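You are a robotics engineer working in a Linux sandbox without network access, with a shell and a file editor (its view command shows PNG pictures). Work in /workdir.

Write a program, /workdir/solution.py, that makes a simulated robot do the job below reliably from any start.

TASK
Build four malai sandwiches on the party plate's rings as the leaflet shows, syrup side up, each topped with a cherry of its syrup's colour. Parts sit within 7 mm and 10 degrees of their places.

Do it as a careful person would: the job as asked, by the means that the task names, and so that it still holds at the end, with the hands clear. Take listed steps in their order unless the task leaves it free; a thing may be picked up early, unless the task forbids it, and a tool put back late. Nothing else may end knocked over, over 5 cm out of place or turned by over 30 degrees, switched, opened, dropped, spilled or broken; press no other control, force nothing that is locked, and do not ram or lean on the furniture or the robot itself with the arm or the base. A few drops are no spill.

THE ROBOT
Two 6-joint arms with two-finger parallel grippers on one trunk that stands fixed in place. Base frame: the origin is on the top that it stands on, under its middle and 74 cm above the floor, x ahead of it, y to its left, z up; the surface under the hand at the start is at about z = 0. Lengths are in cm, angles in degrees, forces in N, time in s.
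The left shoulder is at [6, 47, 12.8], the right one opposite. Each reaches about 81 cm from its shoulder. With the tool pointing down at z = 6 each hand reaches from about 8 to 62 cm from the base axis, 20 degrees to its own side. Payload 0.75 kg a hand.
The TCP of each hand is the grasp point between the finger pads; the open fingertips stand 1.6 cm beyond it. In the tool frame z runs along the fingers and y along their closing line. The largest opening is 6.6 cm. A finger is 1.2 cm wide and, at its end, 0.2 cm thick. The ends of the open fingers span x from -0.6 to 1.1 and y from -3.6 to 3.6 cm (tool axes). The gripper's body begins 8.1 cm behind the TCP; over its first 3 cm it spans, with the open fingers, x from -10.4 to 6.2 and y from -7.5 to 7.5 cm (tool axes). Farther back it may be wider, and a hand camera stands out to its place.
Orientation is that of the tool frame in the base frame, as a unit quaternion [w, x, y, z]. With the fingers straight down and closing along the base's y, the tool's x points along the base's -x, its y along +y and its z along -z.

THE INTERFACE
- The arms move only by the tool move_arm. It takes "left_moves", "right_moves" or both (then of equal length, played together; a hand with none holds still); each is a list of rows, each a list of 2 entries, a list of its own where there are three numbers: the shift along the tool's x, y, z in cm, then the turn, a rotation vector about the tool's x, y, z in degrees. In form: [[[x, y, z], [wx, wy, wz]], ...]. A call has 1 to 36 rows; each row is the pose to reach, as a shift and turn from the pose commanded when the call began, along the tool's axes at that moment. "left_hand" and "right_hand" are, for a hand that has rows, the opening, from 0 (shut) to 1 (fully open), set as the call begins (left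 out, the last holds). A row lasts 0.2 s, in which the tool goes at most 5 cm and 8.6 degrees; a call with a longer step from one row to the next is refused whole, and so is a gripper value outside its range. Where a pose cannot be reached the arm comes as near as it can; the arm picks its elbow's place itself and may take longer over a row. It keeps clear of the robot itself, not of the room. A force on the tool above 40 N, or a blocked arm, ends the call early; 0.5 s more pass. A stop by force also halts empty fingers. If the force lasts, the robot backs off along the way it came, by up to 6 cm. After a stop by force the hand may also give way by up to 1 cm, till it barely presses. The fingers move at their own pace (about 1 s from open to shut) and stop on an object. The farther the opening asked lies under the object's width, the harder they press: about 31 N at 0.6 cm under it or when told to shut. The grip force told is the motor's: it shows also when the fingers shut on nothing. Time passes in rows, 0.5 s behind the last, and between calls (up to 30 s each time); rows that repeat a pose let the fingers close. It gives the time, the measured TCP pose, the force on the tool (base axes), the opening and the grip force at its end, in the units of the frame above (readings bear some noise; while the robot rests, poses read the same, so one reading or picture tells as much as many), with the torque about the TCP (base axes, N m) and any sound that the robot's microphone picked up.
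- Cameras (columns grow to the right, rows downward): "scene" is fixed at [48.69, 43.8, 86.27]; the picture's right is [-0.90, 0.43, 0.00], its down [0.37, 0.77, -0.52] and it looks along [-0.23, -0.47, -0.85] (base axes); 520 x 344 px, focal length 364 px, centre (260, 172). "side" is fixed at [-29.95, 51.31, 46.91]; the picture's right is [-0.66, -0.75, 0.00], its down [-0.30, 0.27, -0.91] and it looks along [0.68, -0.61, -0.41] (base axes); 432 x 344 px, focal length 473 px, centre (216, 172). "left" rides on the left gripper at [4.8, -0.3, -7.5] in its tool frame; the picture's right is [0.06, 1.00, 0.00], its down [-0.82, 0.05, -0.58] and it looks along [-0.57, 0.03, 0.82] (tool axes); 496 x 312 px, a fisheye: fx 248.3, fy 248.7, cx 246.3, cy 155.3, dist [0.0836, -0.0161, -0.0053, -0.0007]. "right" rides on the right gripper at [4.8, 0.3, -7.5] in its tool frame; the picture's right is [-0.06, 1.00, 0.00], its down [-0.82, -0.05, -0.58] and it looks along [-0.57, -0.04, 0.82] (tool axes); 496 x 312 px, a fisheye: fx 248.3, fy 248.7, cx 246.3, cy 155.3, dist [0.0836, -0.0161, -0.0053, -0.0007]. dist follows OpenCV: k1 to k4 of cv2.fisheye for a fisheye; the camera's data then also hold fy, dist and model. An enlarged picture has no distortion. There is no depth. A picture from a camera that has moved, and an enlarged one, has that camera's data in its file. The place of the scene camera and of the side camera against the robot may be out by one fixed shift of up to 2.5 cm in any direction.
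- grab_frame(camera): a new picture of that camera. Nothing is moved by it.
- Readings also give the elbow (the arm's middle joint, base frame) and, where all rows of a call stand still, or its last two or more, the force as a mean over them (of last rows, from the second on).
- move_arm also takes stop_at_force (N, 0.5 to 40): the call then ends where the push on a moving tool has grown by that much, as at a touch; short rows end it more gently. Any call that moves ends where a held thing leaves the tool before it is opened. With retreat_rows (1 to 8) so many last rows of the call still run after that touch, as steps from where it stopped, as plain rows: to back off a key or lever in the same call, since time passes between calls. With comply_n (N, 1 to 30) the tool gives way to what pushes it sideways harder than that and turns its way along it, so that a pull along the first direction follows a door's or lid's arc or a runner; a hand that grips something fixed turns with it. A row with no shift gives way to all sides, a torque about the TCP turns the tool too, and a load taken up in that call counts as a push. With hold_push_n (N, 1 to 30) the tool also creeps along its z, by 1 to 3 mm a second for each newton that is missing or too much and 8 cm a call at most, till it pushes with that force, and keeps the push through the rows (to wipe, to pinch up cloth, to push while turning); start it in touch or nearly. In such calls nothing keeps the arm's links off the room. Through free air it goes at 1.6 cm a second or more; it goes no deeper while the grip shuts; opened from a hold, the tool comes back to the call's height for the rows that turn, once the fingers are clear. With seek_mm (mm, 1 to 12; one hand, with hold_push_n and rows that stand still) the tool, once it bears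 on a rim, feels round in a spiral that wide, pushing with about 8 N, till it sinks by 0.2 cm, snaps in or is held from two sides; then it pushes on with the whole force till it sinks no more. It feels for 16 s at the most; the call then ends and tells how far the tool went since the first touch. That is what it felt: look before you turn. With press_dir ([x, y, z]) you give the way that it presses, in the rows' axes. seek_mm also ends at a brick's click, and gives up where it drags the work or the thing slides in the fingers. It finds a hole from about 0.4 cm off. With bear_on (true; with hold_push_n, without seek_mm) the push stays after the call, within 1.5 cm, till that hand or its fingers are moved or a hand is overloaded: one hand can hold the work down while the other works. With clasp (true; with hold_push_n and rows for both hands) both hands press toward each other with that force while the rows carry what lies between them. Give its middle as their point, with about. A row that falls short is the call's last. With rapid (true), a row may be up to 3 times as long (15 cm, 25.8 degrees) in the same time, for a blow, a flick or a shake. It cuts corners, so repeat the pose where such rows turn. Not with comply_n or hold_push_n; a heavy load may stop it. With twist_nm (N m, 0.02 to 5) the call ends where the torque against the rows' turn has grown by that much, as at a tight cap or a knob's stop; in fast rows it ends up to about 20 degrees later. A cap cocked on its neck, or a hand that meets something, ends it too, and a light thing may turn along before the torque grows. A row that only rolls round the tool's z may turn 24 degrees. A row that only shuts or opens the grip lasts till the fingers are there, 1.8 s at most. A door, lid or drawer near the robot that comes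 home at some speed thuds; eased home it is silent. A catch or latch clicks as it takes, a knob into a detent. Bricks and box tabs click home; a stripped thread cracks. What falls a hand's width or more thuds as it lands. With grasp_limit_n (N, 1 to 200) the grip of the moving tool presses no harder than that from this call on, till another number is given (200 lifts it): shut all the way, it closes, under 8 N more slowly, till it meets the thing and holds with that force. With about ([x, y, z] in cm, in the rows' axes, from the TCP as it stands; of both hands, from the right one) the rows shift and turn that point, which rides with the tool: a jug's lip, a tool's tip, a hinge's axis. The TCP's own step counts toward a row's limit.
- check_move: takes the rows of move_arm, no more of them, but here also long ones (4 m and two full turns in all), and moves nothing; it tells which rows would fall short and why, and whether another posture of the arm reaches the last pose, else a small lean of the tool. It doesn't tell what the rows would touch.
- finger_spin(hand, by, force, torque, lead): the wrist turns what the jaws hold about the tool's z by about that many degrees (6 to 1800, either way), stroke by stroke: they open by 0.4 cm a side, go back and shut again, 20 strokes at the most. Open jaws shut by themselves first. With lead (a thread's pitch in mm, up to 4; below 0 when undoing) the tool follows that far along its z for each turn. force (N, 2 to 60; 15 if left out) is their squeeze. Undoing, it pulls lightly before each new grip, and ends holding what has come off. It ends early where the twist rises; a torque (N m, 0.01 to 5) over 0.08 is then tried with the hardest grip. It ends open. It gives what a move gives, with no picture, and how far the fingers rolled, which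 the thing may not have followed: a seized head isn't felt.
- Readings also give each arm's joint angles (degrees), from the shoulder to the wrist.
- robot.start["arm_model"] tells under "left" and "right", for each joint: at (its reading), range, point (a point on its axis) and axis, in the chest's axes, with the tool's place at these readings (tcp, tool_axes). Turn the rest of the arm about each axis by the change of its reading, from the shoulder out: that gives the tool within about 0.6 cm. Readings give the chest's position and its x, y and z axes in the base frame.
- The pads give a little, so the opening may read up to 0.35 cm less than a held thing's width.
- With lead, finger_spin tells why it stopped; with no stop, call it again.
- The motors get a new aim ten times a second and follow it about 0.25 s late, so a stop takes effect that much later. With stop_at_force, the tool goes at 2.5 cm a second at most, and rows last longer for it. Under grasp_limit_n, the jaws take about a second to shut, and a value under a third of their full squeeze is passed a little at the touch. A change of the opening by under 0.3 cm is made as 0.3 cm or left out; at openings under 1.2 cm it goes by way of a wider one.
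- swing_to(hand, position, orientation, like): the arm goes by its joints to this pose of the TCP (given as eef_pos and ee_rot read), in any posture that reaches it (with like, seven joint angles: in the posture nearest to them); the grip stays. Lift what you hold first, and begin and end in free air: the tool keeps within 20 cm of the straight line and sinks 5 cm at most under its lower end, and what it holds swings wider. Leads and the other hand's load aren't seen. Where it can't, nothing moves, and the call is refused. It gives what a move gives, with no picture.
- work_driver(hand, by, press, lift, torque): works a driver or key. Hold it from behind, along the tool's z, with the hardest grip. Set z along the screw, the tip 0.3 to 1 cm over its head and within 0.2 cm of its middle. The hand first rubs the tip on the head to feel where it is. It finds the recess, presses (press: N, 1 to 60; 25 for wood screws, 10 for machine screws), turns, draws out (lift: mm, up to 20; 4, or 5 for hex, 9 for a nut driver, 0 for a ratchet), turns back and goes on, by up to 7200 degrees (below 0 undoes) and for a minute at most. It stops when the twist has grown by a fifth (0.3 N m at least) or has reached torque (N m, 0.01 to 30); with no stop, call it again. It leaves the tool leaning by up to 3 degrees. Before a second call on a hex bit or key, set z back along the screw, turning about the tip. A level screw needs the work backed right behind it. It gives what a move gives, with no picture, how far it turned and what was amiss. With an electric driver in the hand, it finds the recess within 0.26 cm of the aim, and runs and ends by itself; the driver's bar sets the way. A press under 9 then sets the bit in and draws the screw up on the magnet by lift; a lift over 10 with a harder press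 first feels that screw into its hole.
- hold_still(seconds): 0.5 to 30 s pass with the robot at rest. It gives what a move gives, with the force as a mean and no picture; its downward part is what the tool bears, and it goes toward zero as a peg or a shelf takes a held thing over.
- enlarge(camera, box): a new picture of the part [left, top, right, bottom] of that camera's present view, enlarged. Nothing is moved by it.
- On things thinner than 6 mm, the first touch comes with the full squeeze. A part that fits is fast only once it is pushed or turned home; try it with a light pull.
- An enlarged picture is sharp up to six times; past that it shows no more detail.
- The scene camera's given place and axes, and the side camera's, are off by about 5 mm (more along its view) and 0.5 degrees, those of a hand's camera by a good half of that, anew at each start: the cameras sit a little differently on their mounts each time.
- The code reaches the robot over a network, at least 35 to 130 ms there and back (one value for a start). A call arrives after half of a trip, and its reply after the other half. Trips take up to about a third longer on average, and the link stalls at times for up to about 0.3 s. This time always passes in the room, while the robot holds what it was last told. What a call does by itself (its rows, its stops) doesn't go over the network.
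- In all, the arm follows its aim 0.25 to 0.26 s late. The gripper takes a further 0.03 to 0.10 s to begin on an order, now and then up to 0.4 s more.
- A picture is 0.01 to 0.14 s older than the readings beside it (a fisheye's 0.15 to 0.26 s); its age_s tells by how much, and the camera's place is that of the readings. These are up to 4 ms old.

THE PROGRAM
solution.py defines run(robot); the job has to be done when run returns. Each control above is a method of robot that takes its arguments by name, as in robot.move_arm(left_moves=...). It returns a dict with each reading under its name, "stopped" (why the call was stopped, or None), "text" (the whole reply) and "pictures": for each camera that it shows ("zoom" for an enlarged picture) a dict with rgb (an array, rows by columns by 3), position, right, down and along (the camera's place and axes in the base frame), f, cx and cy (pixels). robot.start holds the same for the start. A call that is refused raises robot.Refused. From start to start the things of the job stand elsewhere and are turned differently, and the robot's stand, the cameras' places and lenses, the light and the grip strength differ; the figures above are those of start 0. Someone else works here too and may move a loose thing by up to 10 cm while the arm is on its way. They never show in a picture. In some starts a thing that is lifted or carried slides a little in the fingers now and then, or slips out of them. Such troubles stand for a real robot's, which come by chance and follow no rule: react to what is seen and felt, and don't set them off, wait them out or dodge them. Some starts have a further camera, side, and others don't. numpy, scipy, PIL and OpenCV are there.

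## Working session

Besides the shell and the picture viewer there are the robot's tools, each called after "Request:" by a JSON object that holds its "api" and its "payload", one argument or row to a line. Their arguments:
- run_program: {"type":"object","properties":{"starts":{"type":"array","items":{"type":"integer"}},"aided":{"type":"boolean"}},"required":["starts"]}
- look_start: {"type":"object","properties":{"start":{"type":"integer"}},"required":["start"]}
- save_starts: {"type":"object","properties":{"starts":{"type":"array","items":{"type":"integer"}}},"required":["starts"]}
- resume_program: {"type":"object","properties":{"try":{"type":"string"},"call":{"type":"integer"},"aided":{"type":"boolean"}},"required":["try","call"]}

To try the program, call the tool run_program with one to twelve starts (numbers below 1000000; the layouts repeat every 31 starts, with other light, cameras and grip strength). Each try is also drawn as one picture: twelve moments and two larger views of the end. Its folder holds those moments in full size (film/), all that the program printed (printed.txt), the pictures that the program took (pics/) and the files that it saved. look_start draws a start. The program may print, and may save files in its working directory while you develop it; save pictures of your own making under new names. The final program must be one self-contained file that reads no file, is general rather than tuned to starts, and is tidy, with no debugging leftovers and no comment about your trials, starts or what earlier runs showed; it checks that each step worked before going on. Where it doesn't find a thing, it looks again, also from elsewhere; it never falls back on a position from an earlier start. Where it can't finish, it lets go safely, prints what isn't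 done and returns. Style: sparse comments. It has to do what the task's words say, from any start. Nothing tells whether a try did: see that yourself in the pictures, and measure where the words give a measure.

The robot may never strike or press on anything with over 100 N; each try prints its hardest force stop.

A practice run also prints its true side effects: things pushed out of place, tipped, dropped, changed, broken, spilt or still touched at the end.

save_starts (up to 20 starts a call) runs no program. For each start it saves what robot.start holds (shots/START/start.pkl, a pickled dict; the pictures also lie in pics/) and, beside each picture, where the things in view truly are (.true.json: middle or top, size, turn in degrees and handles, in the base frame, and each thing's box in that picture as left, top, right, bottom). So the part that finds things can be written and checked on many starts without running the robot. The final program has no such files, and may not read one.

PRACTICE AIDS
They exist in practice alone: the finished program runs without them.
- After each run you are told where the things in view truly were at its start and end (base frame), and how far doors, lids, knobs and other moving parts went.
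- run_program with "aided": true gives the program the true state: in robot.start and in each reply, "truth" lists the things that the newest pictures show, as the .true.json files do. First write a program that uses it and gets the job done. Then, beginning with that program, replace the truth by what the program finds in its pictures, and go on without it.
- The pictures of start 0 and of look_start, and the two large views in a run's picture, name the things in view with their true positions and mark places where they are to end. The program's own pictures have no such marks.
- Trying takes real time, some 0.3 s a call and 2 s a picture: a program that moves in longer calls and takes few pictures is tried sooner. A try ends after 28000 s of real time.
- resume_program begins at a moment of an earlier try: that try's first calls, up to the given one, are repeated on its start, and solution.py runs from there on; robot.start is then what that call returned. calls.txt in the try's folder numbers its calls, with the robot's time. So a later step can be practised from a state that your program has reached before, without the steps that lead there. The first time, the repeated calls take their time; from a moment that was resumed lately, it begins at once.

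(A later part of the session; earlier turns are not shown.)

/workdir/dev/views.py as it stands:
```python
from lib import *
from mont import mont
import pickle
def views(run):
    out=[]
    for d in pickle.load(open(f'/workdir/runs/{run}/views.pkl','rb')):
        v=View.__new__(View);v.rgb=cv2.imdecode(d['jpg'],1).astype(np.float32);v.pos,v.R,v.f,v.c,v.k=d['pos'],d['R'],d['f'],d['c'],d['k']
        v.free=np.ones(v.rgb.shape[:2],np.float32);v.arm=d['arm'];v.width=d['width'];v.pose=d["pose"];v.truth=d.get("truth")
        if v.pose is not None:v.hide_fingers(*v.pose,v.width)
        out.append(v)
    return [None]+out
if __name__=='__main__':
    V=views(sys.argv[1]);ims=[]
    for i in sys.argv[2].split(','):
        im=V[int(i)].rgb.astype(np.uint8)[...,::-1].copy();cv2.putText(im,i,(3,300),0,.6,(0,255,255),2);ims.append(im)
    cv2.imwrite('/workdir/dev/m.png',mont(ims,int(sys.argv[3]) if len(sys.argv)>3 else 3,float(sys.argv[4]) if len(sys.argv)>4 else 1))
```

Request:
{"api": "run_program", "payload": {
  "starts": [3100,3101,3102,3103,3104,3105,3106,3107,3108,3109]
}}

```text
start 3100: the program ran to its end; ended at 636 s after 400 calls; force stops 0; side effects: none; picture: runs/024_start3100/film.png
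truly, at the start (base frame, cm): party plate middle [31.4, -8.2, 0.9], turned -3.0 degrees; red syrup round middle [25.7, 28.8, 1.0], turned -90.0 degrees; malai cheese disc middle [24.3, -35.9, 0.9], turned -101.0 degrees; small white bread round middle [42.7, 28.8, 1.0], turned -90.0 degrees; red candied cherry middle [29.2, 13.2, 1.2], turned -90.0 degrees; green syrup round middle [34.2, 28.8, 1.0], turned -90.0 degrees; malai cheese disc middle [34.2, -42.8, 0.9], turned -90.0 degrees; small white bread round middle [42.7, 20.2, 1.0], turned -90.0 degrees; green candied cherry middle [38.2, 13.2, 1.2], turned -90.0 degrees; red syrup round middle [34.2, 20.2, 1.0], turned -90.0 degrees; malai cheese disc middle [34.2, -34.2, 0.9], turned -90.0 degrees; small white bread round middle [42.7, -42.8, 1.0], turned -90.0 degrees; red candied cherry middle [38.2, -27.2, 1.2], turned -90.0 degrees; green syrup round middle [25.7, 20.2, 1.0], turned -90.0 degrees; malai cheese disc middle [14.2, -30.5, 0.5], turned -55.0 degrees; small white bread round middle [42.7, -34.2, 1.0], turned -90.0 degrees
truly, at the end (base frame, cm): party plate middle [31.4, -8.2, 0.9], turned -3.0 degrees; red syrup round middle [36.3, -3.6, 1.1], turned -106.0 degrees; malai cheese disc middle [26.6, -12.7, 2.1], turned -73.0 degrees; small white bread round middle [26.9, -3.2, 3.1], turned -106.0 degrees; red candied cherry middle [36.3, -3.6, 4.5], turned -94.0 degrees; green syrup round middle [35.9, -13.2, 1.1], turned -126.0 degrees; malai cheese disc middle [35.7, -13.2, 2.1], turned -50.0 degrees; small white bread round middle [36.4, -3.7, 3.1], turned -77.0 degrees; green candied cherry middle [26.9, -3.1, 4.5], turned -116.0 degrees; red syrup round middle [26.3, -12.5, 1.1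], turned -143.0 degrees; malai cheese disc middle [36.2, -3.8, 2.1], turned -59.0 degrees; small white bread round middle [26.5, -12.6, 3.1], turned -32.0 degrees; red candied cherry middle [26.5, -12.6, 4.5], turned -62.0 degrees; green syrup round middle [26.9, -3.2, 1.1], turned -101.0 degrees; malai cheese disc middle [27.0, -3.3, 2.1], turned -50.0 degrees; small white bread round middle [35.9, -13.1, 3.1], turned -32.0 degrees

start 3101: the program ran to its end; ended at 601 s after 373 calls; force stops 0; side effects: none; picture: runs/024_start3101/film.png
truly, at the start (base frame, cm): party plate middle [29.9, -7.2, 0.9], turned -88.0 degrees; red syrup round middle [26.5, 28.1, 1.0], turned -89.0 degrees; malai cheese disc middle [23.3, -42.5, 0.9], turned -89.0 degrees; small white bread round middle [43.5, 28.3, 1.0], turned -89.0 degrees; red candied cherry middle [30.2, 12.5, 1.2], turned -89.0 degrees; green syrup round middle [35.0, 28.2, 1.0], turned -89.0 degrees; malai cheese disc middle [34.4, -43.7, 0.9], turned -90.0 degrees; small white bread round middle [43.6, 19.7, 1.0], turned -89.0 degrees; green candied cherry middle [39.2, 12.7, 1.2], turned -89.0 degrees; red syrup round middle [35.1, 19.6, 1.0], turned -89.0 degrees; malai cheese disc middle [34.4, -35.1, 0.9], turned -90.0 degrees; small white bread round middle [42.9, -43.7, 1.0], turned -90.0 degrees; red candied cherry middle [38.4, -28.1, 1.2], turned -90.0 degrees; green syrup round middle [26.6, 19.5, 1.0], turned -89.0 degrees; malai cheese disc middle [13.6, -29.3, 0.5], turned 153.0 degrees; small white bread round middle [42.9, -35.1, 1.0], turned -90.0 degrees
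truly, at the end (base frame, cm): party plate middle [29.9, -7.2, 0.9], turned -88.0 degrees; red syrup round middle [34.4, -2.3, 1.1], turned -106.0 degrees; malai cheese disc middle [25.4, -12.0, 2.1], turned -33.0 degrees; small white bread round middle [25.1, -2.8, 3.1], turned -103.0 degrees; red candied cherry middle [34.5, -2.2, 4.5], turned -94.0 degrees; green syrup round middle [34.6, -11.6, 1.1], turned -85.0 degrees; malai cheese disc middle [34.6, -11.8, 2.1], turned -60.0 degrees; small white bread round middle [34.4, -2.4, 3.1], turned -93.0 degrees; green candied cherry middle [25.0, -2.6, 4.5], turned -113.0 degrees; red syrup round middle [25.3, -11.9, 1.1], turned -117.0 degrees; malai cheese disc middle [34.4, -2.4, 2.1], turned -60.0 degrees; small white bread round middle [25.4, -12.0, 3.1], turned -34.0 degrees; red candied cherry middle [25.3, -12.1, 4.5], turned -64.0 degrees; green syrup round middle [25.1, -2.7, 1.1], turned -104.0 degrees; malai cheese disc middle [25.0, -2.7, 2.1], turned -152.0 degrees; small white bread round middle [34.9, -11.6, 3.1], turned -47.0 degrees

start 3102: the program ran to its end; ended at 640 s after 415 calls; force stops 0; side effects: none; picture: runs/024_start3102/film.png
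truly, at the start (base frame, cm): party plate middle [34.9, -0.5, 0.9], turned 170.0 degrees; red syrup round middle [26.8, 34.6, 1.0], turned -92.0 degrees; malai cheese disc middle [17.2, -23.8, 0.5], turned -86.0 degrees; small white bread round middle [43.7, 34.1, 1.0], turned -92.0 degrees; red candied cherry middle [29.8, 18.9, 1.2], turned -92.0 degrees; green syrup round middle [35.2, 34.3, 1.0], turned -92.0 degrees; malai cheese disc middle [34.2, -37.8, 0.9], turned -90.0 degrees; small white bread round middle [43.5, 25.5, 1.0], turned -92.0 degrees; green candied cherry middle [38.8, 18.6, 1.2], turned -92.0 degrees; red syrup round middle [35.0, 25.7, 1.0], turned -92.0 degrees; malai cheese disc middle [34.2, -29.2, 0.9], turned -90.0 degrees; small white bread round middle [42.7, -37.8, 1.0], turned -90.0 degrees; red candied cherry middle [38.2, -22.2, 1.2], turned -90.0 degrees; green syrup round middle [26.5, 26.0, 1.0], turned -92.0 degrees; malai cheese disc middle [25.5, -37.6, 0.9], turned -164.0 degrees; small white bread round middle [42.7, -29.2, 1.0], turned -90.0 degrees
truly, at the end (base frame, cm): party plate middle [34.9, -0.5, 0.9], turned 170.0 degrees; red syrup round middle [29.5, -4.1, 1.1], turned -126.0 degrees; malai cheese disc middle [31.1, 5.1, 2.1], turned -43.0 degrees; small white bread round middle [31.2, 5.1, 3.1], turned -154.0 degrees; red candied cherry middle [40.4, 3.4, 4.5], turned -96.0 degrees; green syrup round middle [38.6, -5.8, 1.1], turned -117.0 degrees; malai cheese disc middle [38.7, -6.1, 2.1], turned -56.0 degrees; small white bread round middle [40.4, 3.2, 3.1], turned -88.0 degrees; green candied cherry middle [31.1, 5.0, 4.5], turned -109.0 degrees; red syrup round middle [40.3, 3.3, 1.1], turned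 -112.0 degrees; malai cheese disc middle [40.3, 3.2, 2.1], turned -67.0 degrees; small white bread round middle [29.5, -4.1, 3.1], turned -39.0 degrees; red candied cherry middle [29.4, -4.2, 4.5], turned -71.0 degrees; green syrup round middle [31.0, 5.3, 1.1], turned -114.0 degrees; malai cheese disc middle [29.4, -4.4, 2.1], turned -130.0 degrees; small white bread round middle [38.7, -5.8, 3.1], turned -79.0 degrees

start 3103: the program ran to its end; ended at 624 s after 400 calls; force stops 0; side effects: none; picture: runs/024_start3103/film.png
truly, at the start (base frame, cm): party plate middle [33.1, -10.1, 0.9], turned 85.0 degrees; red syrup round middle [26.5, 27.5, 1.0], turned -91.0 degrees; malai cheese disc middle [25.1, -36.5, 0.9], turned -18.0 degrees; small white bread round middle [43.5, 27.2, 1.0], turned -91.0 degrees; red candied cherry middle [29.8, 11.8, 1.2], turned -91.0 degrees; green syrup round middle [35.0, 27.4, 1.0], turned -91.0 degrees; malai cheese disc middle [34.6, -45.1, 0.9], turned -91.0 degrees; small white bread round middle [43.3, 18.6, 1.0], turned -91.0 degrees; green candied cherry middle [38.7, 11.7, 1.2], turned -91.0 degrees; red syrup round middle [34.8, 18.8, 1.0], turned -91.0 degrees; malai cheese disc middle [34.8, -36.5, 0.9], turned -91.0 degrees; small white bread round middle [43.1, -45.3, 1.0], turned -91.0 degrees; red candied cherry middle [38.9, -29.6, 1.2], turned -91.0 degrees; green syrup round middle [26.3, 18.9, 1.0], turned -91.0 degrees; malai cheese disc middle [6.6, -28.4, 0.5], turned 131.0 degrees; small white bread round middle [43.3, -36.7, 1.0], turned -91.0 degrees
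truly, at the end (base frame, cm): party plate middle [33.1, -10.1, 0.9], turned 85.0 degrees; red syrup round middle [38.0, -5.6, 1.1], turned -126.0 degrees; malai cheese disc middle [28.0, -14.4, 2.1], turned 10.0 degrees; small white bread round middle [28.8, -5.1, 3.1], turned -104.0 degrees; red candied cherry middle [38.1, -5.8, 4.5], turned -73.0 degrees; green syrup round middle [37.4, -15.2, 1.1], turned -82.0 degrees; malai cheese disc middle [37.4, -15.2, 2.1], turned -49.0 degrees; small white bread round middle [38.3, -5.8, 3.1], turned -113.0 degrees; green candied cherry middle [28.7, -5.1, 4.5], turned -111.0 degrees; red syrup round middle [28.1, -14.1, 1.1], turned -85.0 degrees; malai cheese disc middle [38.1, -5.8, 2.1], turned -59.0 degrees; small white bread round middle [28.2, -14.3, 3.1], turned -42.0 degrees; red candied cherry middle [28.1, -14.4, 4.5], turned -68.0 degrees; green syrup round middle [28.5, -4.9, 1.1], turned -20.0 degrees; malai cheese disc middle [28.9, -5.0, 2.1], turned 122.0 degrees; small white bread round middle [37.5, -15.1, 3.1], turned -46.0 degrees

start 3104: the program ran to its end; ended at 610 s after 388 calls; force stops 0; side effects: none; picture: runs/024_start3104/film.png
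truly, at the start (base frame, cm): party plate middle [33.7, -8.0, 0.9], turned -95.0 degrees; red syrup round middle [25.0, 27.1, 1.0], turned -86.0 degrees; malai cheese disc middle [26.1, -43.2, 0.9], turned -92.0 degrees; small white bread round middle [42.0, 28.2, 1.0], turned -86.0 degrees; red candied cherry middle [29.5, 11.7, 1.2], turned -86.0 degrees; green syrup round middle [33.5, 27.6, 1.0], turned -86.0 degrees; malai cheese disc middle [34.5, -43.5, 0.9], turned -92.0 degrees; small white bread round middle [42.5, 19.6, 1.0], turned -86.0 degrees; green candied cherry middle [38.5, 12.3, 1.2], turned -86.0 degrees; red syrup round middle [34.1, 19.1, 1.0], turned -86.0 degrees; malai cheese disc middle [34.8, -34.9, 0.9], turned -92.0 degrees; small white bread round middle [43.0, -43.7, 1.0], turned -92.0 degrees; red candied cherry middle [39.0, -28.0, 1.2], turned -92.0 degrees; green syrup round middle [25.6, 18.5, 1.0], turned -86.0 degrees; malai cheese disc middle [8.4, -28.0, 0.5], turned 11.0 degrees; small white bread round middle [43.3, -35.1, 1.0], turned -92.0 degrees
truly, at the end (base frame, cm): party plate middle [33.7, -8.0, 0.9], turned -95.0 degrees; red syrup round middle [38.7, -3.7, 1.1], turned -113.0 degrees; malai cheese disc middle [28.5, -12.3, 2.1], turned -46.0 degrees; small white bread round middle [29.3, -2.9, 3.1], turned -122.0 degrees; red candied cherry middle [38.8, -3.6, 4.5], turned -84.0 degrees; green syrup round middle [37.8, -13.3, 1.1], turned -50.0 degrees; malai cheese disc middle [37.8, -13.2, 2.1], turned -54.0 degrees; small white bread round middle [38.8, -3.8, 3.1], turned -91.0 degrees; green candied cherry middle [29.3, -2.9, 4.5], turned -105.0 degrees; red syrup round middle [28.7, -12.1, 1.1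], turned -91.0 degrees; malai cheese disc middle [38.7, -3.8, 2.1], turned -62.0 degrees; small white bread round middle [28.6, -12.3, 3.1], turned -35.0 degrees; red candied cherry middle [28.7, -12.4, 4.5], turned -61.0 degrees; green syrup round middle [29.2, -2.8, 1.1], turned -96.0 degrees; small white bread round middle [38.1, -13.0, 3.1], turned -43.0 degrees; green candied cherry middle [38.0, -13.2, 4.5], turned -85.0 degrees

start 3105: the program ran to its end; ended at 586 s after 368 calls; force stops 0; side effects: none; picture: runs/024_start3105/film.png
truly, at the start (base frame, cm): party plate middle [34.9, -6.5, 0.9], turned 11.0 degrees; red syrup round middle [25.7, 28.8, 1.0], turned -90.0 degrees; malai cheese disc middle [25.7, -42.8, 0.9], turned -90.0 degrees; small white bread round middle [42.7, 28.8, 1.0], turned -90.0 degrees; red candied cherry middle [29.2, 13.2, 1.2], turned -90.0 degrees; green syrup round middle [34.2, 28.8, 1.0], turned -90.0 degrees; malai cheese disc middle [34.2, -42.8, 0.9], turned -90.0 degrees; small white bread round middle [42.7, 20.2, 1.0], turned -90.0 degrees; green candied cherry middle [38.2, 13.2, 1.2], turned -90.0 degrees; red syrup round middle [34.2, 20.2, 1.0], turned -90.0 degrees; malai cheese disc middle [34.2, -34.2, 0.9], turned -90.0 degrees; small white bread round middle [42.7, -42.8, 1.0], turned -90.0 degrees; red candied cherry middle [38.2, -27.2, 1.2], turned -90.0 degrees; green syrup round middle [25.7, 20.2, 1.0], turned -90.0 degrees; malai cheese disc middle [14.3, -30.9, 0.5], turned 89.0 degrees; small white bread round middle [42.7, -34.2, 1.0], turned -90.0 degrees
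truly, at the end (base frame, cm): party plate middle [34.9, -6.5, 0.9], turned 11.0 degrees; red syrup round middle [38.6, -0.9, 1.1], turned -104.0 degrees; malai cheese disc middle [31.1, -11.9, 2.1], turned -47.0 degrees; small white bread round middle [29.3, -2.7, 3.1], turned -114.0 degrees; red candied cherry middle [38.6, -0.9, 4.5], turned -85.0 degrees; green syrup round middle [40.2, -10.1, 1.1], turned -70.0 degrees; malai cheese disc middle [40.3, -10.2, 2.1], turned -52.0 degrees; small white bread round middle [38.7, -1.1, 3.1], turned -105.0 degrees; green candied cherry middle [29.3, -2.8, 4.5], turned -112.0 degrees; red syrup round middle [31.2, -11.9, 1.1], turned -78.0 degrees; malai cheese disc middle [38.5, -0.9, 2.1], turned -60.0 degrees; small white bread round middle [31.2, -12.0, 3.1], turned -38.0 degrees; red candied cherry middle [31.2, -12.0, 4.5], turned -72.0 degrees; green syrup round middle [29.2, -2.6, 1.1], turned -100.0 degrees; malai cheese disc middle [29.4, -2.7, 2.1], turned 98.0 degrees; small white bread round middle [40.5, -10.2, 3.1], turned -47.0 degrees

start 3106: the program ran to its end; ended at 612 s after 402 calls; force stops 0; side effects: none; picture: runs/024_start3106/film.png
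truly, at the start (base frame, cm): party plate middle [30.0, -8.2, 0.9], turned -89.0 degrees; red syrup round middle [25.7, 28.8, 1.0], turned -90.0 degrees; malai cheese disc middle [25.7, -42.8, 0.9], turned -90.0 degrees; small white bread round middle [42.7, 28.8, 1.0], turned -90.0 degrees; red candied cherry middle [29.2, 13.2, 1.2], turned -90.0 degrees; green syrup round middle [34.2, 28.8, 1.0], turned -90.0 degrees; malai cheese disc middle [34.2, -42.8, 0.9], turned -90.0 degrees; small white bread round middle [42.7, 20.2, 1.0], turned -90.0 degrees; green candied cherry middle [38.2, 13.2, 1.2], turned -90.0 degrees; red syrup round middle [34.2, 20.2, 1.0], turned -90.0 degrees; malai cheese disc middle [34.2, -34.2, 0.9], turned -90.0 degrees; small white bread round middle [42.7, -42.8, 1.0], turned -90.0 degrees; red candied cherry middle [38.2, -27.2, 1.2], turned -90.0 degrees; green syrup round middle [25.7, 20.2, 1.0], turned -90.0 degrees; malai cheese disc middle [15.9, -32.3, 0.5], turned 52.0 degrees; small white bread round middle [42.7, -34.2, 1.0], turned -90.0 degrees
truly, at the end (base frame, cm): party plate middle [30.0, -8.2, 0.9], turned -89.0 degrees; red syrup round middle [34.5, -3.4, 1.1], turned -109.0 degrees; malai cheese disc middle [25.4, -12.9, 2.1], turned -42.0 degrees; small white bread round middle [25.2, -3.7, 3.1], turned -98.0 degrees; red candied cherry middle [34.6, -3.4, 4.5], turned -116.0 degrees; green syrup round middle [34.6, -12.7, 1.1], turned -87.0 degrees; malai cheese disc middle [34.7, -3.5, 2.1], turned -43.0 degrees; small white bread round middle [34.7, -3.6, 3.1], turned -90.0 degrees; green candied cherry middle [25.2, -3.7, 4.5], turned -123.0 degrees; red syrup round middle [25.3, -12.8, 1.1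], turned -147.0 degrees; malai cheese disc middle [34.6, -12.9, 2.1], turned -71.0 degrees; small white bread round middle [25.4, -13.0, 3.1], turned -35.0 degrees; red candied cherry middle [25.3, -13.0, 4.5], turned -59.0 degrees; green syrup round middle [25.2, -3.5, 1.1], turned -110.0 degrees; malai cheese disc middle [25.3, -3.5, 2.1], turned 57.0 degrees; small white bread round middle [34.8, -12.8, 3.1], turned -39.0 degrees

start 3107: the program ran to its end; ended at 561 s after 374 calls; force stops 0; side effects: none; picture: runs/024_start3107/film.png
truly, at the start (base frame, cm): party plate middle [31.7, -7.6, 0.9], turned -100.0 degrees; red syrup round middle [22.8, 27.7, 1.0], turned -79.0 degrees; malai cheese disc middle [17.6, -26.8, 0.5], turned -90.0 degrees; small white bread round middle [39.5, 31.1, 1.0], turned -79.0 degrees; red candied cherry middle [29.4, 13.1, 1.2], turned -79.0 degrees; green syrup round middle [31.2, 29.4, 1.0], turned -79.0 degrees; malai cheese disc middle [34.2, -42.8, 0.9], turned -90.0 degrees; small white bread round middle [41.2, 22.6, 1.0], turned -79.0 degrees; green candied cherry middle [38.2, 14.9, 1.2], turned -79.0 degrees; red syrup round middle [32.9, 21.0, 1.0], turned -79.0 degrees; malai cheese disc middle [34.2, -34.2, 0.9], turned -90.0 degrees; small white bread round middle [42.7, -42.8, 1.0], turned -90.0 degrees; red candied cherry middle [38.2, -27.2, 1.2], turned -90.0 degrees; green syrup round middle [24.5, 19.3, 1.0], turned -79.0 degrees; malai cheese disc middle [25.7, -34.2, 0.9], turned -90.0 degrees; small white bread round middle [42.7, -34.2, 1.0], turned -90.0 degrees
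truly, at the end (base frame, cm): party plate middle [31.7, -7.6, 0.9], turned -100.0 degrees; red syrup round middle [37.0, -3.7, 1.1], turned -89.0 degrees; malai cheese disc middle [27.9, -2.2, 2.1], turned -37.0 degrees; small white bread round middle [28.1, -2.2, 3.1], turned -121.0 degrees; red candied cherry middle [37.2, -3.9, 4.5], turned -86.0 degrees; green syrup round middle [28.0, -2.0, 1.1], turned -110.0 degrees; malai cheese disc middle [37.2, -3.8, 2.1], turned -44.0 degrees; small white bread round middle [37.2, -3.8, 3.1], turned -102.0 degrees; green candied cherry middle [27.9, -1.9, 4.5], turned -114.0 degrees; red syrup round middle [26.4, -11.1, 1.1], turned -95.0 degrees; malai cheese disc middle [35.5, -13.1, 2.1], turned -65.0 degrees; small white bread round middle [26.4, -11.3, 3.1], turned -31.0 degrees; red candied cherry middle [26.3, -11.5, 4.5], turned -59.0 degrees; green syrup round middle [35.5, -12.9, 1.1], turned -52.0 degrees; malai cheese disc middle [26.2, -11.5, 2.1], turned -63.0 degrees; small white bread round middle [35.6, -13.0, 3.1], turned -34.0 degrees

start 3108: the program ran to its end; ended at 603 s after 390 calls; force stops 0; side effects: none; picture: runs/024_start3108/film.png
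truly, at the start (base frame, cm): party plate middle [31.3, 0.5, 0.9], turned -94.0 degrees; red syrup round middle [26.9, 35.9, 1.0], turned -90.0 degrees; malai cheese disc middle [11.2, -23.4, 0.5], turned 58.0 degrees; small white bread round middle [43.9, 35.9, 1.0], turned -90.0 degrees; red candied cherry middle [30.3, 20.3, 1.2], turned -90.0 degrees; green syrup round middle [35.4, 35.9, 1.0], turned -90.0 degrees; malai cheese disc middle [33.7, -39.5, 0.9], turned -94.0 degrees; small white bread round middle [43.8, 27.3, 1.0], turned -90.0 degrees; green candied cherry middle [39.3, 20.3, 1.2], turned -90.0 degrees; red syrup round middle [35.3, 27.3, 1.0], turned -90.0 degrees; malai cheese disc middle [34.3, -31.0, 0.9], turned -94.0 degrees; small white bread round middle [42.2, -40.1, 1.0], turned -94.0 degrees; red candied cherry middle [38.7, -24.2, 1.2], turned -94.0 degrees; green syrup round middle [26.8, 27.3, 1.0], turned -90.0 degrees; malai cheese disc middle [25.8, -35.6, 0.9], turned 101.0 degrees; small white bread round middle [42.8, -31.5, 1.0], turned -94.0 degrees
truly, at the end (base frame, cm): party plate middle [31.3, 0.5, 0.9], turned -94.0 degrees; red syrup round middle [26.2, -3.8, 1.1], turned -125.0 degrees; malai cheese disc middle [26.9, 5.4, 2.1], turned 49.0 degrees; small white bread round middle [26.8, 5.4, 3.1], turned -153.0 degrees; red candied cherry middle [36.2, 4.9, 4.5], turned -98.0 degrees; green syrup round middle [35.5, -4.3, 1.1], turned -116.0 degrees; malai cheese disc middle [35.5, -4.6, 2.1], turned -53.0 degrees; small white bread round middle [36.3, 4.8, 3.1], turned -97.0 degrees; green candied cherry middle [26.9, 5.6, 4.5], turned -114.0 degrees; red syrup round middle [36.3, 4.9, 1.1], turned -114.0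 degrees; malai cheese disc middle [36.2, 4.8, 2.1], turned -87.0 degrees; small white bread round middle [26.4, -3.8, 3.1], turned -39.0 degrees; red candied cherry middle [26.3, -4.0, 4.5], turned -73.0 degrees; green syrup round middle [26.7, 5.6, 1.1], turned -111.0 degrees; malai cheese disc middle [26.3, -3.8, 2.1], turned 136.0 degrees; small white bread round middle [35.7, -4.5, 3.1], turned -62.0 degrees

start 3109: the program ran to its end; ended at 641 s after 419 calls; force stops 0; side effects: none; picture: runs/024_start3109/film.png
truly, at the start (base frame, cm): party plate middle [30.7, -8.4, 0.9], turned -98.0 degrees; red syrup round middle [26.2, 27.0, 1.0], turned -90.0 degrees; malai cheese disc middle [14.7, -30.6, 0.5], turned 0.0 degrees; small white bread round middle [43.2, 27.1, 1.0], turned -90.0 degrees; red candied cherry middle [29.8, 11.4, 1.2], turned -90.0 degrees; green syrup round middle [34.7, 27.1, 1.0], turned -90.0 degrees; malai cheese disc middle [34.2, -42.8, 0.9], turned -90.0 degrees; small white bread round middle [43.3, 18.5, 1.0], turned -90.0 degrees; green candied cherry middle [38.8, 11.5, 1.2], turned -90.0 degrees; red syrup round middle [34.8, 18.5, 1.0], turned -90.0 degrees; malai cheese disc middle [34.2, -34.2, 0.9], turned -90.0 degrees; small white bread round middle [42.7, -42.8, 1.0], turned -90.0 degrees; red candied cherry middle [38.2, -27.2, 1.2], turned -90.0 degrees; green syrup round middle [26.3, 18.4, 1.0], turned -90.0 degrees; malai cheese disc middle [25.9, -37.7, 0.9], turned -45.0 degrees; small white bread round middle [42.7, -34.2, 1.0], turned -90.0 degrees
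truly, at the end (base frame, cm): party plate middle [30.7, -8.4, 0.9], turned -98.0 degrees; red syrup round middle [35.8, -4.4, 1.1], turned -95.0 degrees; malai cheese disc middle [26.8, -3.0, 2.1], turned -78.0 degrees; small white bread round middle [26.7, -3.2, 3.1], turned -109.0 degrees; red candied cherry middle [35.9, -4.4, 4.5], turned -88.0 degrees; green syrup round middle [34.7, -13.9, 1.1], turned -89.0 degrees; malai cheese disc middle [36.0, -4.5, 2.1], turned -45.0 degrees; small white bread round middle [36.1, -4.5, 3.1], turned -96.0 degrees; green candied cherry middle [26.6, -3.1, 4.5], turned -111.0 degrees; red syrup round middle [25.5, -12.2, 1.1], turned -98.0 degrees; malai cheese disc middle [34.6, -13.8, 2.1], turned -67.0 degrees; small white bread round middle [25.6, -12.3, 3.1], turned -41.0 degrees; red candied cherry middle [25.4, -12.3, 4.5], turned -65.0 degrees; green syrup round middle [26.5, -2.9, 1.1], turned -104.0 degrees; malai cheese disc middle [25.4, -12.5, 2.1], turned -9.0 degrees; small white bread round middle [34.8, -13.5, 3.1], turned -51.0 degrees
```

```bash
cd /workdir && ls runs/024_start3100 runs/024_start3100/film; cat runs/024_start31*/printed.txt | head; python -c "
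from PIL import Image
import glob
for f in sorted(glob.glob('runs/024_start3100/film/*'))[-4:]+['runs/024_start3100/film.png']: print(f, Image.open(f).size if f.endswith('png') else '')
"; tail -5 runs/024_start3100/calls.txt; cat dev/end.py | head -40
```

```text
runs/024_start3100:
calls.txt
film
film.png
pics
printed.txt
solution.py

runs/024_start3100/film:
00_0s.png
01_30s.png
02_59s.png
03_87s.png
04_118s.png
05_150s.png
06_203s.png
07_255s.png
08_319s.png
09_396s.png
10_520s.png
11_636s.png
runs/024_start3100/film/08_319s.png (640, 400)
runs/024_start3100/film/09_396s.png (640, 400)
runs/024_start3100/film/10_520s.png (640, 400)
runs/024_start3100/film/11_636s.png (640, 400)
runs/024_start3100/film.png (1280, 1000)
396 630.7 s move_arm
397 630.8 s grab_frame
398 632.5 s move_arm
399 632.6 s grab_frame
400 636.0 s move_arm
# true end errors of all layers, from the newest truth of each part in the saved views
from views import *
import glob
AB={'red syrup round':'red','green syrup round':'green','malai cheese disc':'cheese','small white bread round':'bread','red candied cherry':'red cherry','green candied cherry':'green cherry'}
for d in sorted(glob.glob('/workdir/runs/'+sys.argv[1]+'_*')):
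    V=pickle.load(open(d+'/views.pkl','rb'));E=np.full((4,4),np.nan);tilt=np.zeros((4,4));P0=None
    for v in V:
        T=v['truth'] or []
        P=[t for t in T if t['name']=='party plate']
        if not P:continue
        c=np.array(P[0]['centre']);R=rotm(UP*wrap(np.radians(P[0]['yaw']),np.pi/2))
        if P0 is None:P0=c
        for t in T:
            k=AB.get(t['name'])
            if not k:continue
            x=((np.array(t['centre'])-c)@R)[:2];r=np.argmin(np.linalg.norm(RINGS-x,axis=1));l=[k in L for L in LAYERS].index(True)
            if dist(x,RINGS[r])<3 and abs(t['centre'][2]-[1.1,2.1,3.1,4.5][l])<.45 and k==LAYERS[l][r]:E[l,r]=dist(x,RINGS[r]);tilt[l,r]=t['tilt']
    print(d.split('/')[-1],'max err by layer',np.nanmax(E,1).round(2),'missing',int(np.isnan(E).sum()),'tilt',tilt.max(1),'plate moved %.1f'%dist(c,P0),'BAD'*bool(np.nanmax(E)>.62 or np.isnan(E).sum()>1 or ((tilt>8)&(tilt<172)).any()))
```

View /workdir/runs/024_start3100/film.png

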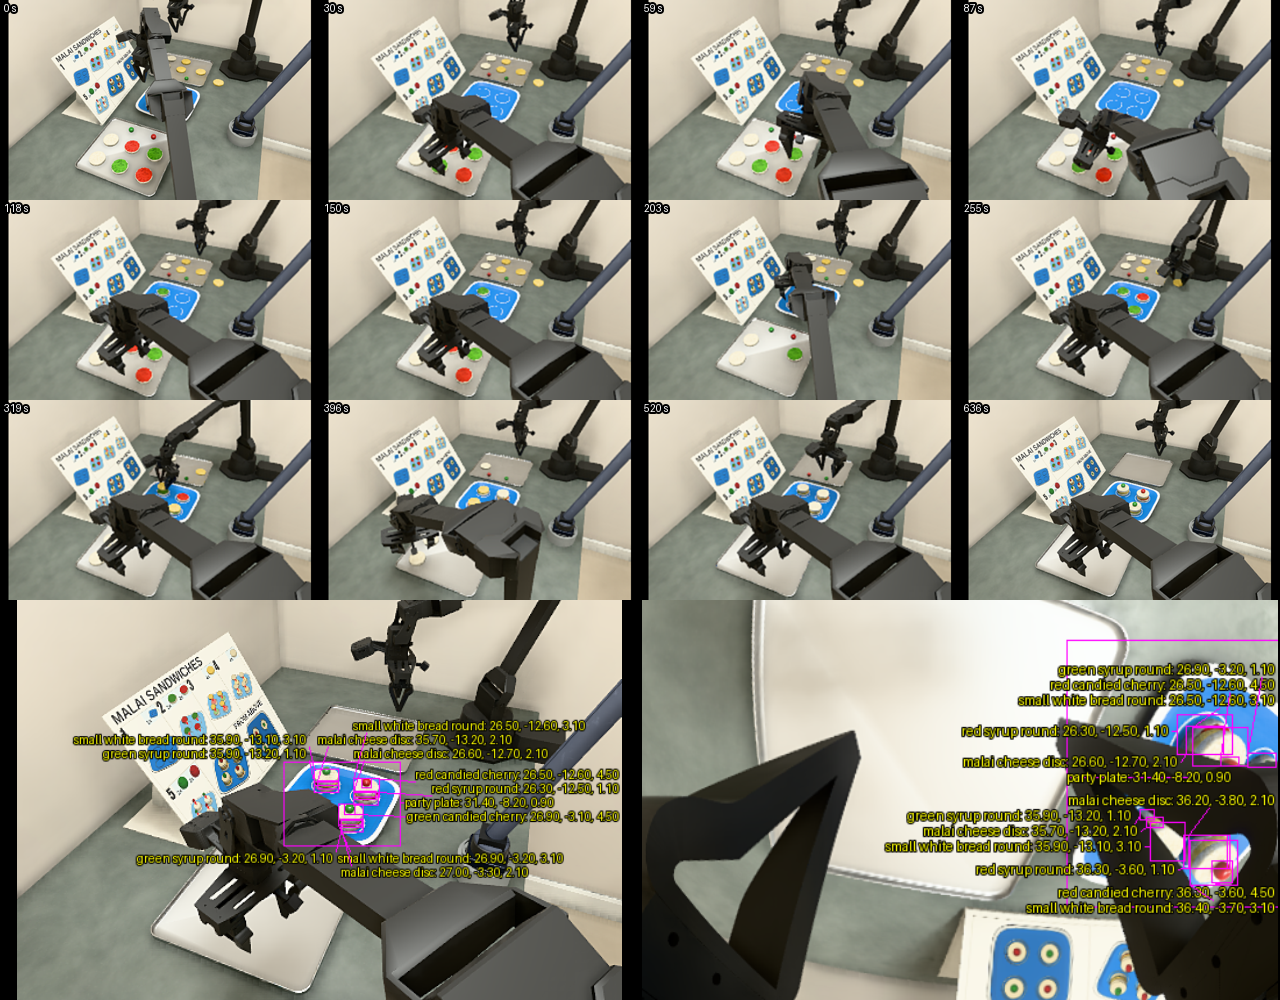

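```bash
cd /workdir && cat > dev/check.py <<'E'
# errors of the true end places against the rings; lines: start px py yaw | kind x y z ...
import sys, numpy as np
RINGS=np.array([[4.7,4.7],[4.7,-4.7],[-4.7,4.7],[-4.7,-4.7]])
L={'R':(0,[0,3]),'G':(0,[1,2]),'c':(1,range(4)),'b':(2,range(4)),'r':(3,[0,3]),'g':(3,[1,2])}
for line in open(sys.argv[1]):
    h,parts=line.split('|'); s,px,py,yaw=h.split()
    a=np.radians((float(yaw)+45)%90-45); R=np.array([[np.cos(a),-np.sin(a)],[np.sin(a),np.cos(a)]])
    E=np.full((4,4),np.nan); bad=[]
    for p in parts.split(';'):
        k,x,y,z=p.split(); q=np.array([float(x)-float(px),float(y)-float(py)])@R
        r=np.linalg.norm(RINGS-q,axis=1).argmin(); l,ok=L[k]
        E[l,r]=np.linalg.norm(RINGS[r]-q)
        if r not in ok or abs(float(z)-[1.1,2.1,3.1,4.5][l])>.11: bad.append(p)
    print(s,'max err by layer',np.nanmax(E,1).round(2),'unlisted (layer, ring)',np.argwhere(np.isnan(E)).tolist(),'wrong',bad)
E
cat > dev/r024.txt <<'E'
3100 31.4 -8.2 -3|R 36.3 -3.6 1.1;c 26.6 -12.7 2.1;b 26.9 -3.2 3.1;r 36.3 -3.6 4.5;G 35.9 -13.2 1.1;c 35.7 -13.2 2.1;b 36.4 -3.7 3.1;g 26.9 -3.1 4.5;R 26.3 -12.5 1.1;c 36.2 -3.8 2.1;b 26.5 -12.6 3.1;r 26.5 -12.6 4.5;G 26.9 -3.2 1.1;c 27.0 -3.3 2.1;b 35.9 -13.1 3.1
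3101 29.9 -7.2 -88|R 34.4 -2.3 1.1;c 25.4 -12.0 2.1;b 25.1 -2.8 3.1;r 34.5 -2.2 4.5;G 34.6 -11.6 1.1;c 34.6 -11.8 2.1;b 34.4 -2.4 3.1;g 25.0 -2.6 4.5;R 25.3 -11.9 1.1;c 34.4 -2.4 2.1;b 25.4 -12.0 3.1;r 25.3 -12.1 4.5;G 25.1 -2.7 1.1;c 25.0 -2.7 2.1;b 34.9 -11.6 3.1
3102 34.9 -0.5 170|R 29.5 -4.1 1.1;c 31.1 5.1 2.1;b 31.2 5.1 3.1;r 40.4 3.4 4.5;G 38.6 -5.8 1.1;c 38.7 -6.1 2.1;b 40.4 3.2 3.1;g 31.1 5.0 4.5;R 40.3 3.3 1.1;c 40.3 3.2 2.1;b 29.5 -4.1 3.1;r 29.4 -4.2 4.5;G 31.0 5.3 1.1;c 29.4 -4.4 2.1;b 38.7 -5.8 3.1
3103 33.1 -10.1 85|R 38.0 -5.6 1.1;c 28.0 -14.4 2.1;b 28.8 -5.1 3.1;r 38.1 -5.8 4.5;G 37.4 -15.2 1.1;c 37.4 -15.2 2.1;b 38.3 -5.8 3.1;g 28.7 -5.1 4.5;R 28.1 -14.1 1.1;c 38.1 -5.8 2.1;b 28.2 -14.3 3.1;r 28.1 -14.4 4.5;G 28.5 -4.9 1.1;c 28.9 -5.0 2.1;b 37.5 -15.1 3.1
3104 33.7 -8.0 -95|R 38.7 -3.7 1.1;c 28.5 -12.3 2.1;b 29.3 -2.9 3.1;r 38.8 -3.6 4.5;G 37.8 -13.3 1.1;c 37.8 -13.2 2.1;b 38.8 -3.8 3.1;g 29.3 -2.9 4.5;R 28.7 -12.1 1.1;c 38.7 -3.8 2.1;b 28.6 -12.3 3.1;r 28.7 -12.4 4.5;G 29.2 -2.8 1.1;b 38.1 -13.0 3.1;g 38.0 -13.2 4.5
3105 34.9 -6.5 11|R 38.6 -0.9 1.1;c 31.1 -11.9 2.1;b 29.3 -2.7 3.1;r 38.6 -0.9 4.5;G 40.2 -10.1 1.1;c 40.3 -10.2 2.1;b 38.7 -1.1 3.1;g 29.3 -2.8 4.5;R 31.2 -11.9 1.1;c 38.5 -0.9 2.1;b 31.2 -12.0 3.1;r 31.2 -12.0 4.5;G 29.2 -2.6 1.1;c 29.4 -2.7 2.1;b 40.5 -10.2 3.1
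3106 30.0 -8.2 -89|R 34.5 -3.4 1.1;c 25.4 -12.9 2.1;b 25.2 -3.7 3.1;r 34.6 -3.4 4.5;G 34.6 -12.7 1.1;c 34.7 -3.5 2.1;b 34.7 -3.6 3.1;g 25.2 -3.7 4.5;R 25.3 -12.8 1.1;c 34.6 -12.9 2.1;b 25.4 -13.0 3.1;r 25.3 -13.0 4.5;G 25.2 -3.5 1.1;c 25.3 -3.5 2.1;b 34.8 -12.8 3.1
3107 31.7 -7.6 -100|R 37.0 -3.7 1.1;c 27.9 -2.2 2.1;b 28.1 -2.2 3.1;r 37.2 -3.9 4.5;G 28.0 -2.0 1.1;c 37.2 -3.8 2.1;b 37.2 -3.8 3.1;g 27.9 -1.9 4.5;R 26.4 -11.1 1.1;c 35.5 -13.1 2.1;b 26.4 -11.3 3.1;r 26.3 -11.5 4.5;G 35.5 -12.9 1.1;c 26.2 -11.5 2.1;b 35.6 -13.0 3.1
3108 31.3 0.5 -94|R 26.2 -3.8 1.1;c 26.9 5.4 2.1;b 26.8 5.4 3.1;r 36.2 4.9 4.5;G 35.5 -4.3 1.1;c 35.5 -4.6 2.1;b 36.3 4.8 3.1;g 26.9 5.6 4.5;R 36.3 4.9 1.1;c 36.2 4.8 2.1;b 26.4 -3.8 3.1;r 26.3 -4.0 4.5;G 26.7 5.6 1.1;c 26.3 -3.8 2.1;b 35.7 -4.5 3.1
3109 30.7 -8.4 -98|R 35.8 -4.4 1.1;c 26.8 -3.0 2.1;b 26.7 -3.2 3.1;r 35.9 -4.4 4.5;G 34.7 -13.9 1.1;c 36.0 -4.5 2.1;b 36.1 -4.5 3.1;g 26.6 -3.1 4.5;R 25.5 -12.2 1.1;c 34.6 -13.8 2.1;b 25.6 -12.3 3.1;r 25.4 -12.3 4.5;G 26.5 -2.9 1.1;c 25.4 -12.5 2.1;b 34.8 -13.5 3.1
E
python dev/check.py dev/r024.txt; ls runs/024_start3100/pics | tail -8; ls runs/024_start3100/pics | wc -l; cat runs/024_start3100/calls.txt | head -20; cat runs/024_*/calls.txt | grep -v "move_arm$\|grab_frame$" | cut -d' ' -f4- | sort | uniq -c
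```

```text
3100 max err by layer [0.22 0.16 0.08 0.17] unlisted (layer, ring) [[3, 1]] wrong []
3101 max err by layer [0.21 0.17 0.19 0.15] unlisted (layer, ring) [[3, 1]] wrong []
3102 max err by layer [0.37 0.16 0.22 0.13] unlisted (layer, ring) [[3, 1]] wrong []
3103 max err by layer [0.34 0.1  0.2  0.16] unlisted (layer, ring) [[3, 1]] wrong []
3104 max err by layer [0.27 0.2  0.16 0.16] unlisted (layer, ring) [[1, 2]] wrong []
3105 max err by layer [0.26 0.15 0.14 0.09] unlisted (layer, ring) [[3, 1]] wrong []
3106 max err by layer [0.22 0.2  0.2  0.12] unlisted (layer, ring) [[3, 1]] wrong []
3107 max err by layer [0.34 0.1  0.22 0.26] unlisted (layer, ring) [[3, 1]] wrong []
3108 max err by layer [0.27 0.18 0.18 0.14] unlisted (layer, ring) [[3, 1]] wrong []
3109 max err by layer [0.28 0.14 0.23 0.11] unlisted (layer, ring) [[3, 1]] wrong []
439_right.json
439_right.png
441_right.json
441_right.png
443_right.json
443_right.png
445_right.json
445_right.png
224
1 0.1 s grab_frame
2 1.1 s swing_to
3 6.1 s move_arm
4 6.2 s grab_frame
5 7.1 s swing_to
6 10.3 s move_arm
7 12.6 s move_arm
8 12.7 s grab_frame
9 15.1 s move_arm
10 15.2 s grab_frame
11 21.4 s move_arm
12 21.5 s grab_frame
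13 23.8 s move_arm
14 23.9 s grab_frame
15 29.9 s move_arm
16 30.0 s grab_frame
17 32.3 s move_arm
18 32.4 s grab_frame
19 35.2 s move_arm
20 35.3 s grab_frame
     59 check_move
    107 swing_to
```

```bash
cd /workdir && cat > dev/last.py <<'E'
import sys, glob
from PIL import Image, ImageDraw
ds=sorted(glob.glob('runs/'+sys.argv[1]+'_*')); W,H=496,312
im=Image.new('RGB',(W*3,H*((len(ds)+2)//3)))
for i,d in enumerate(ds):
    f=sorted(glob.glob(d+'/pics/*.png'))[int(sys.argv[2])]
    a=Image.open(f).convert('RGB'); ImageDraw.Draw(a).text((4,4),d[-4:]+' '+f.split('/')[-1],fill=(255,0,255))
    im.paste(a,(W*(i%3),H*(i//3)))
im.save('dev/last_%s.png'%sys.argv[1])
E
python dev/last.py 024 -3
```

```text
(no output)
```

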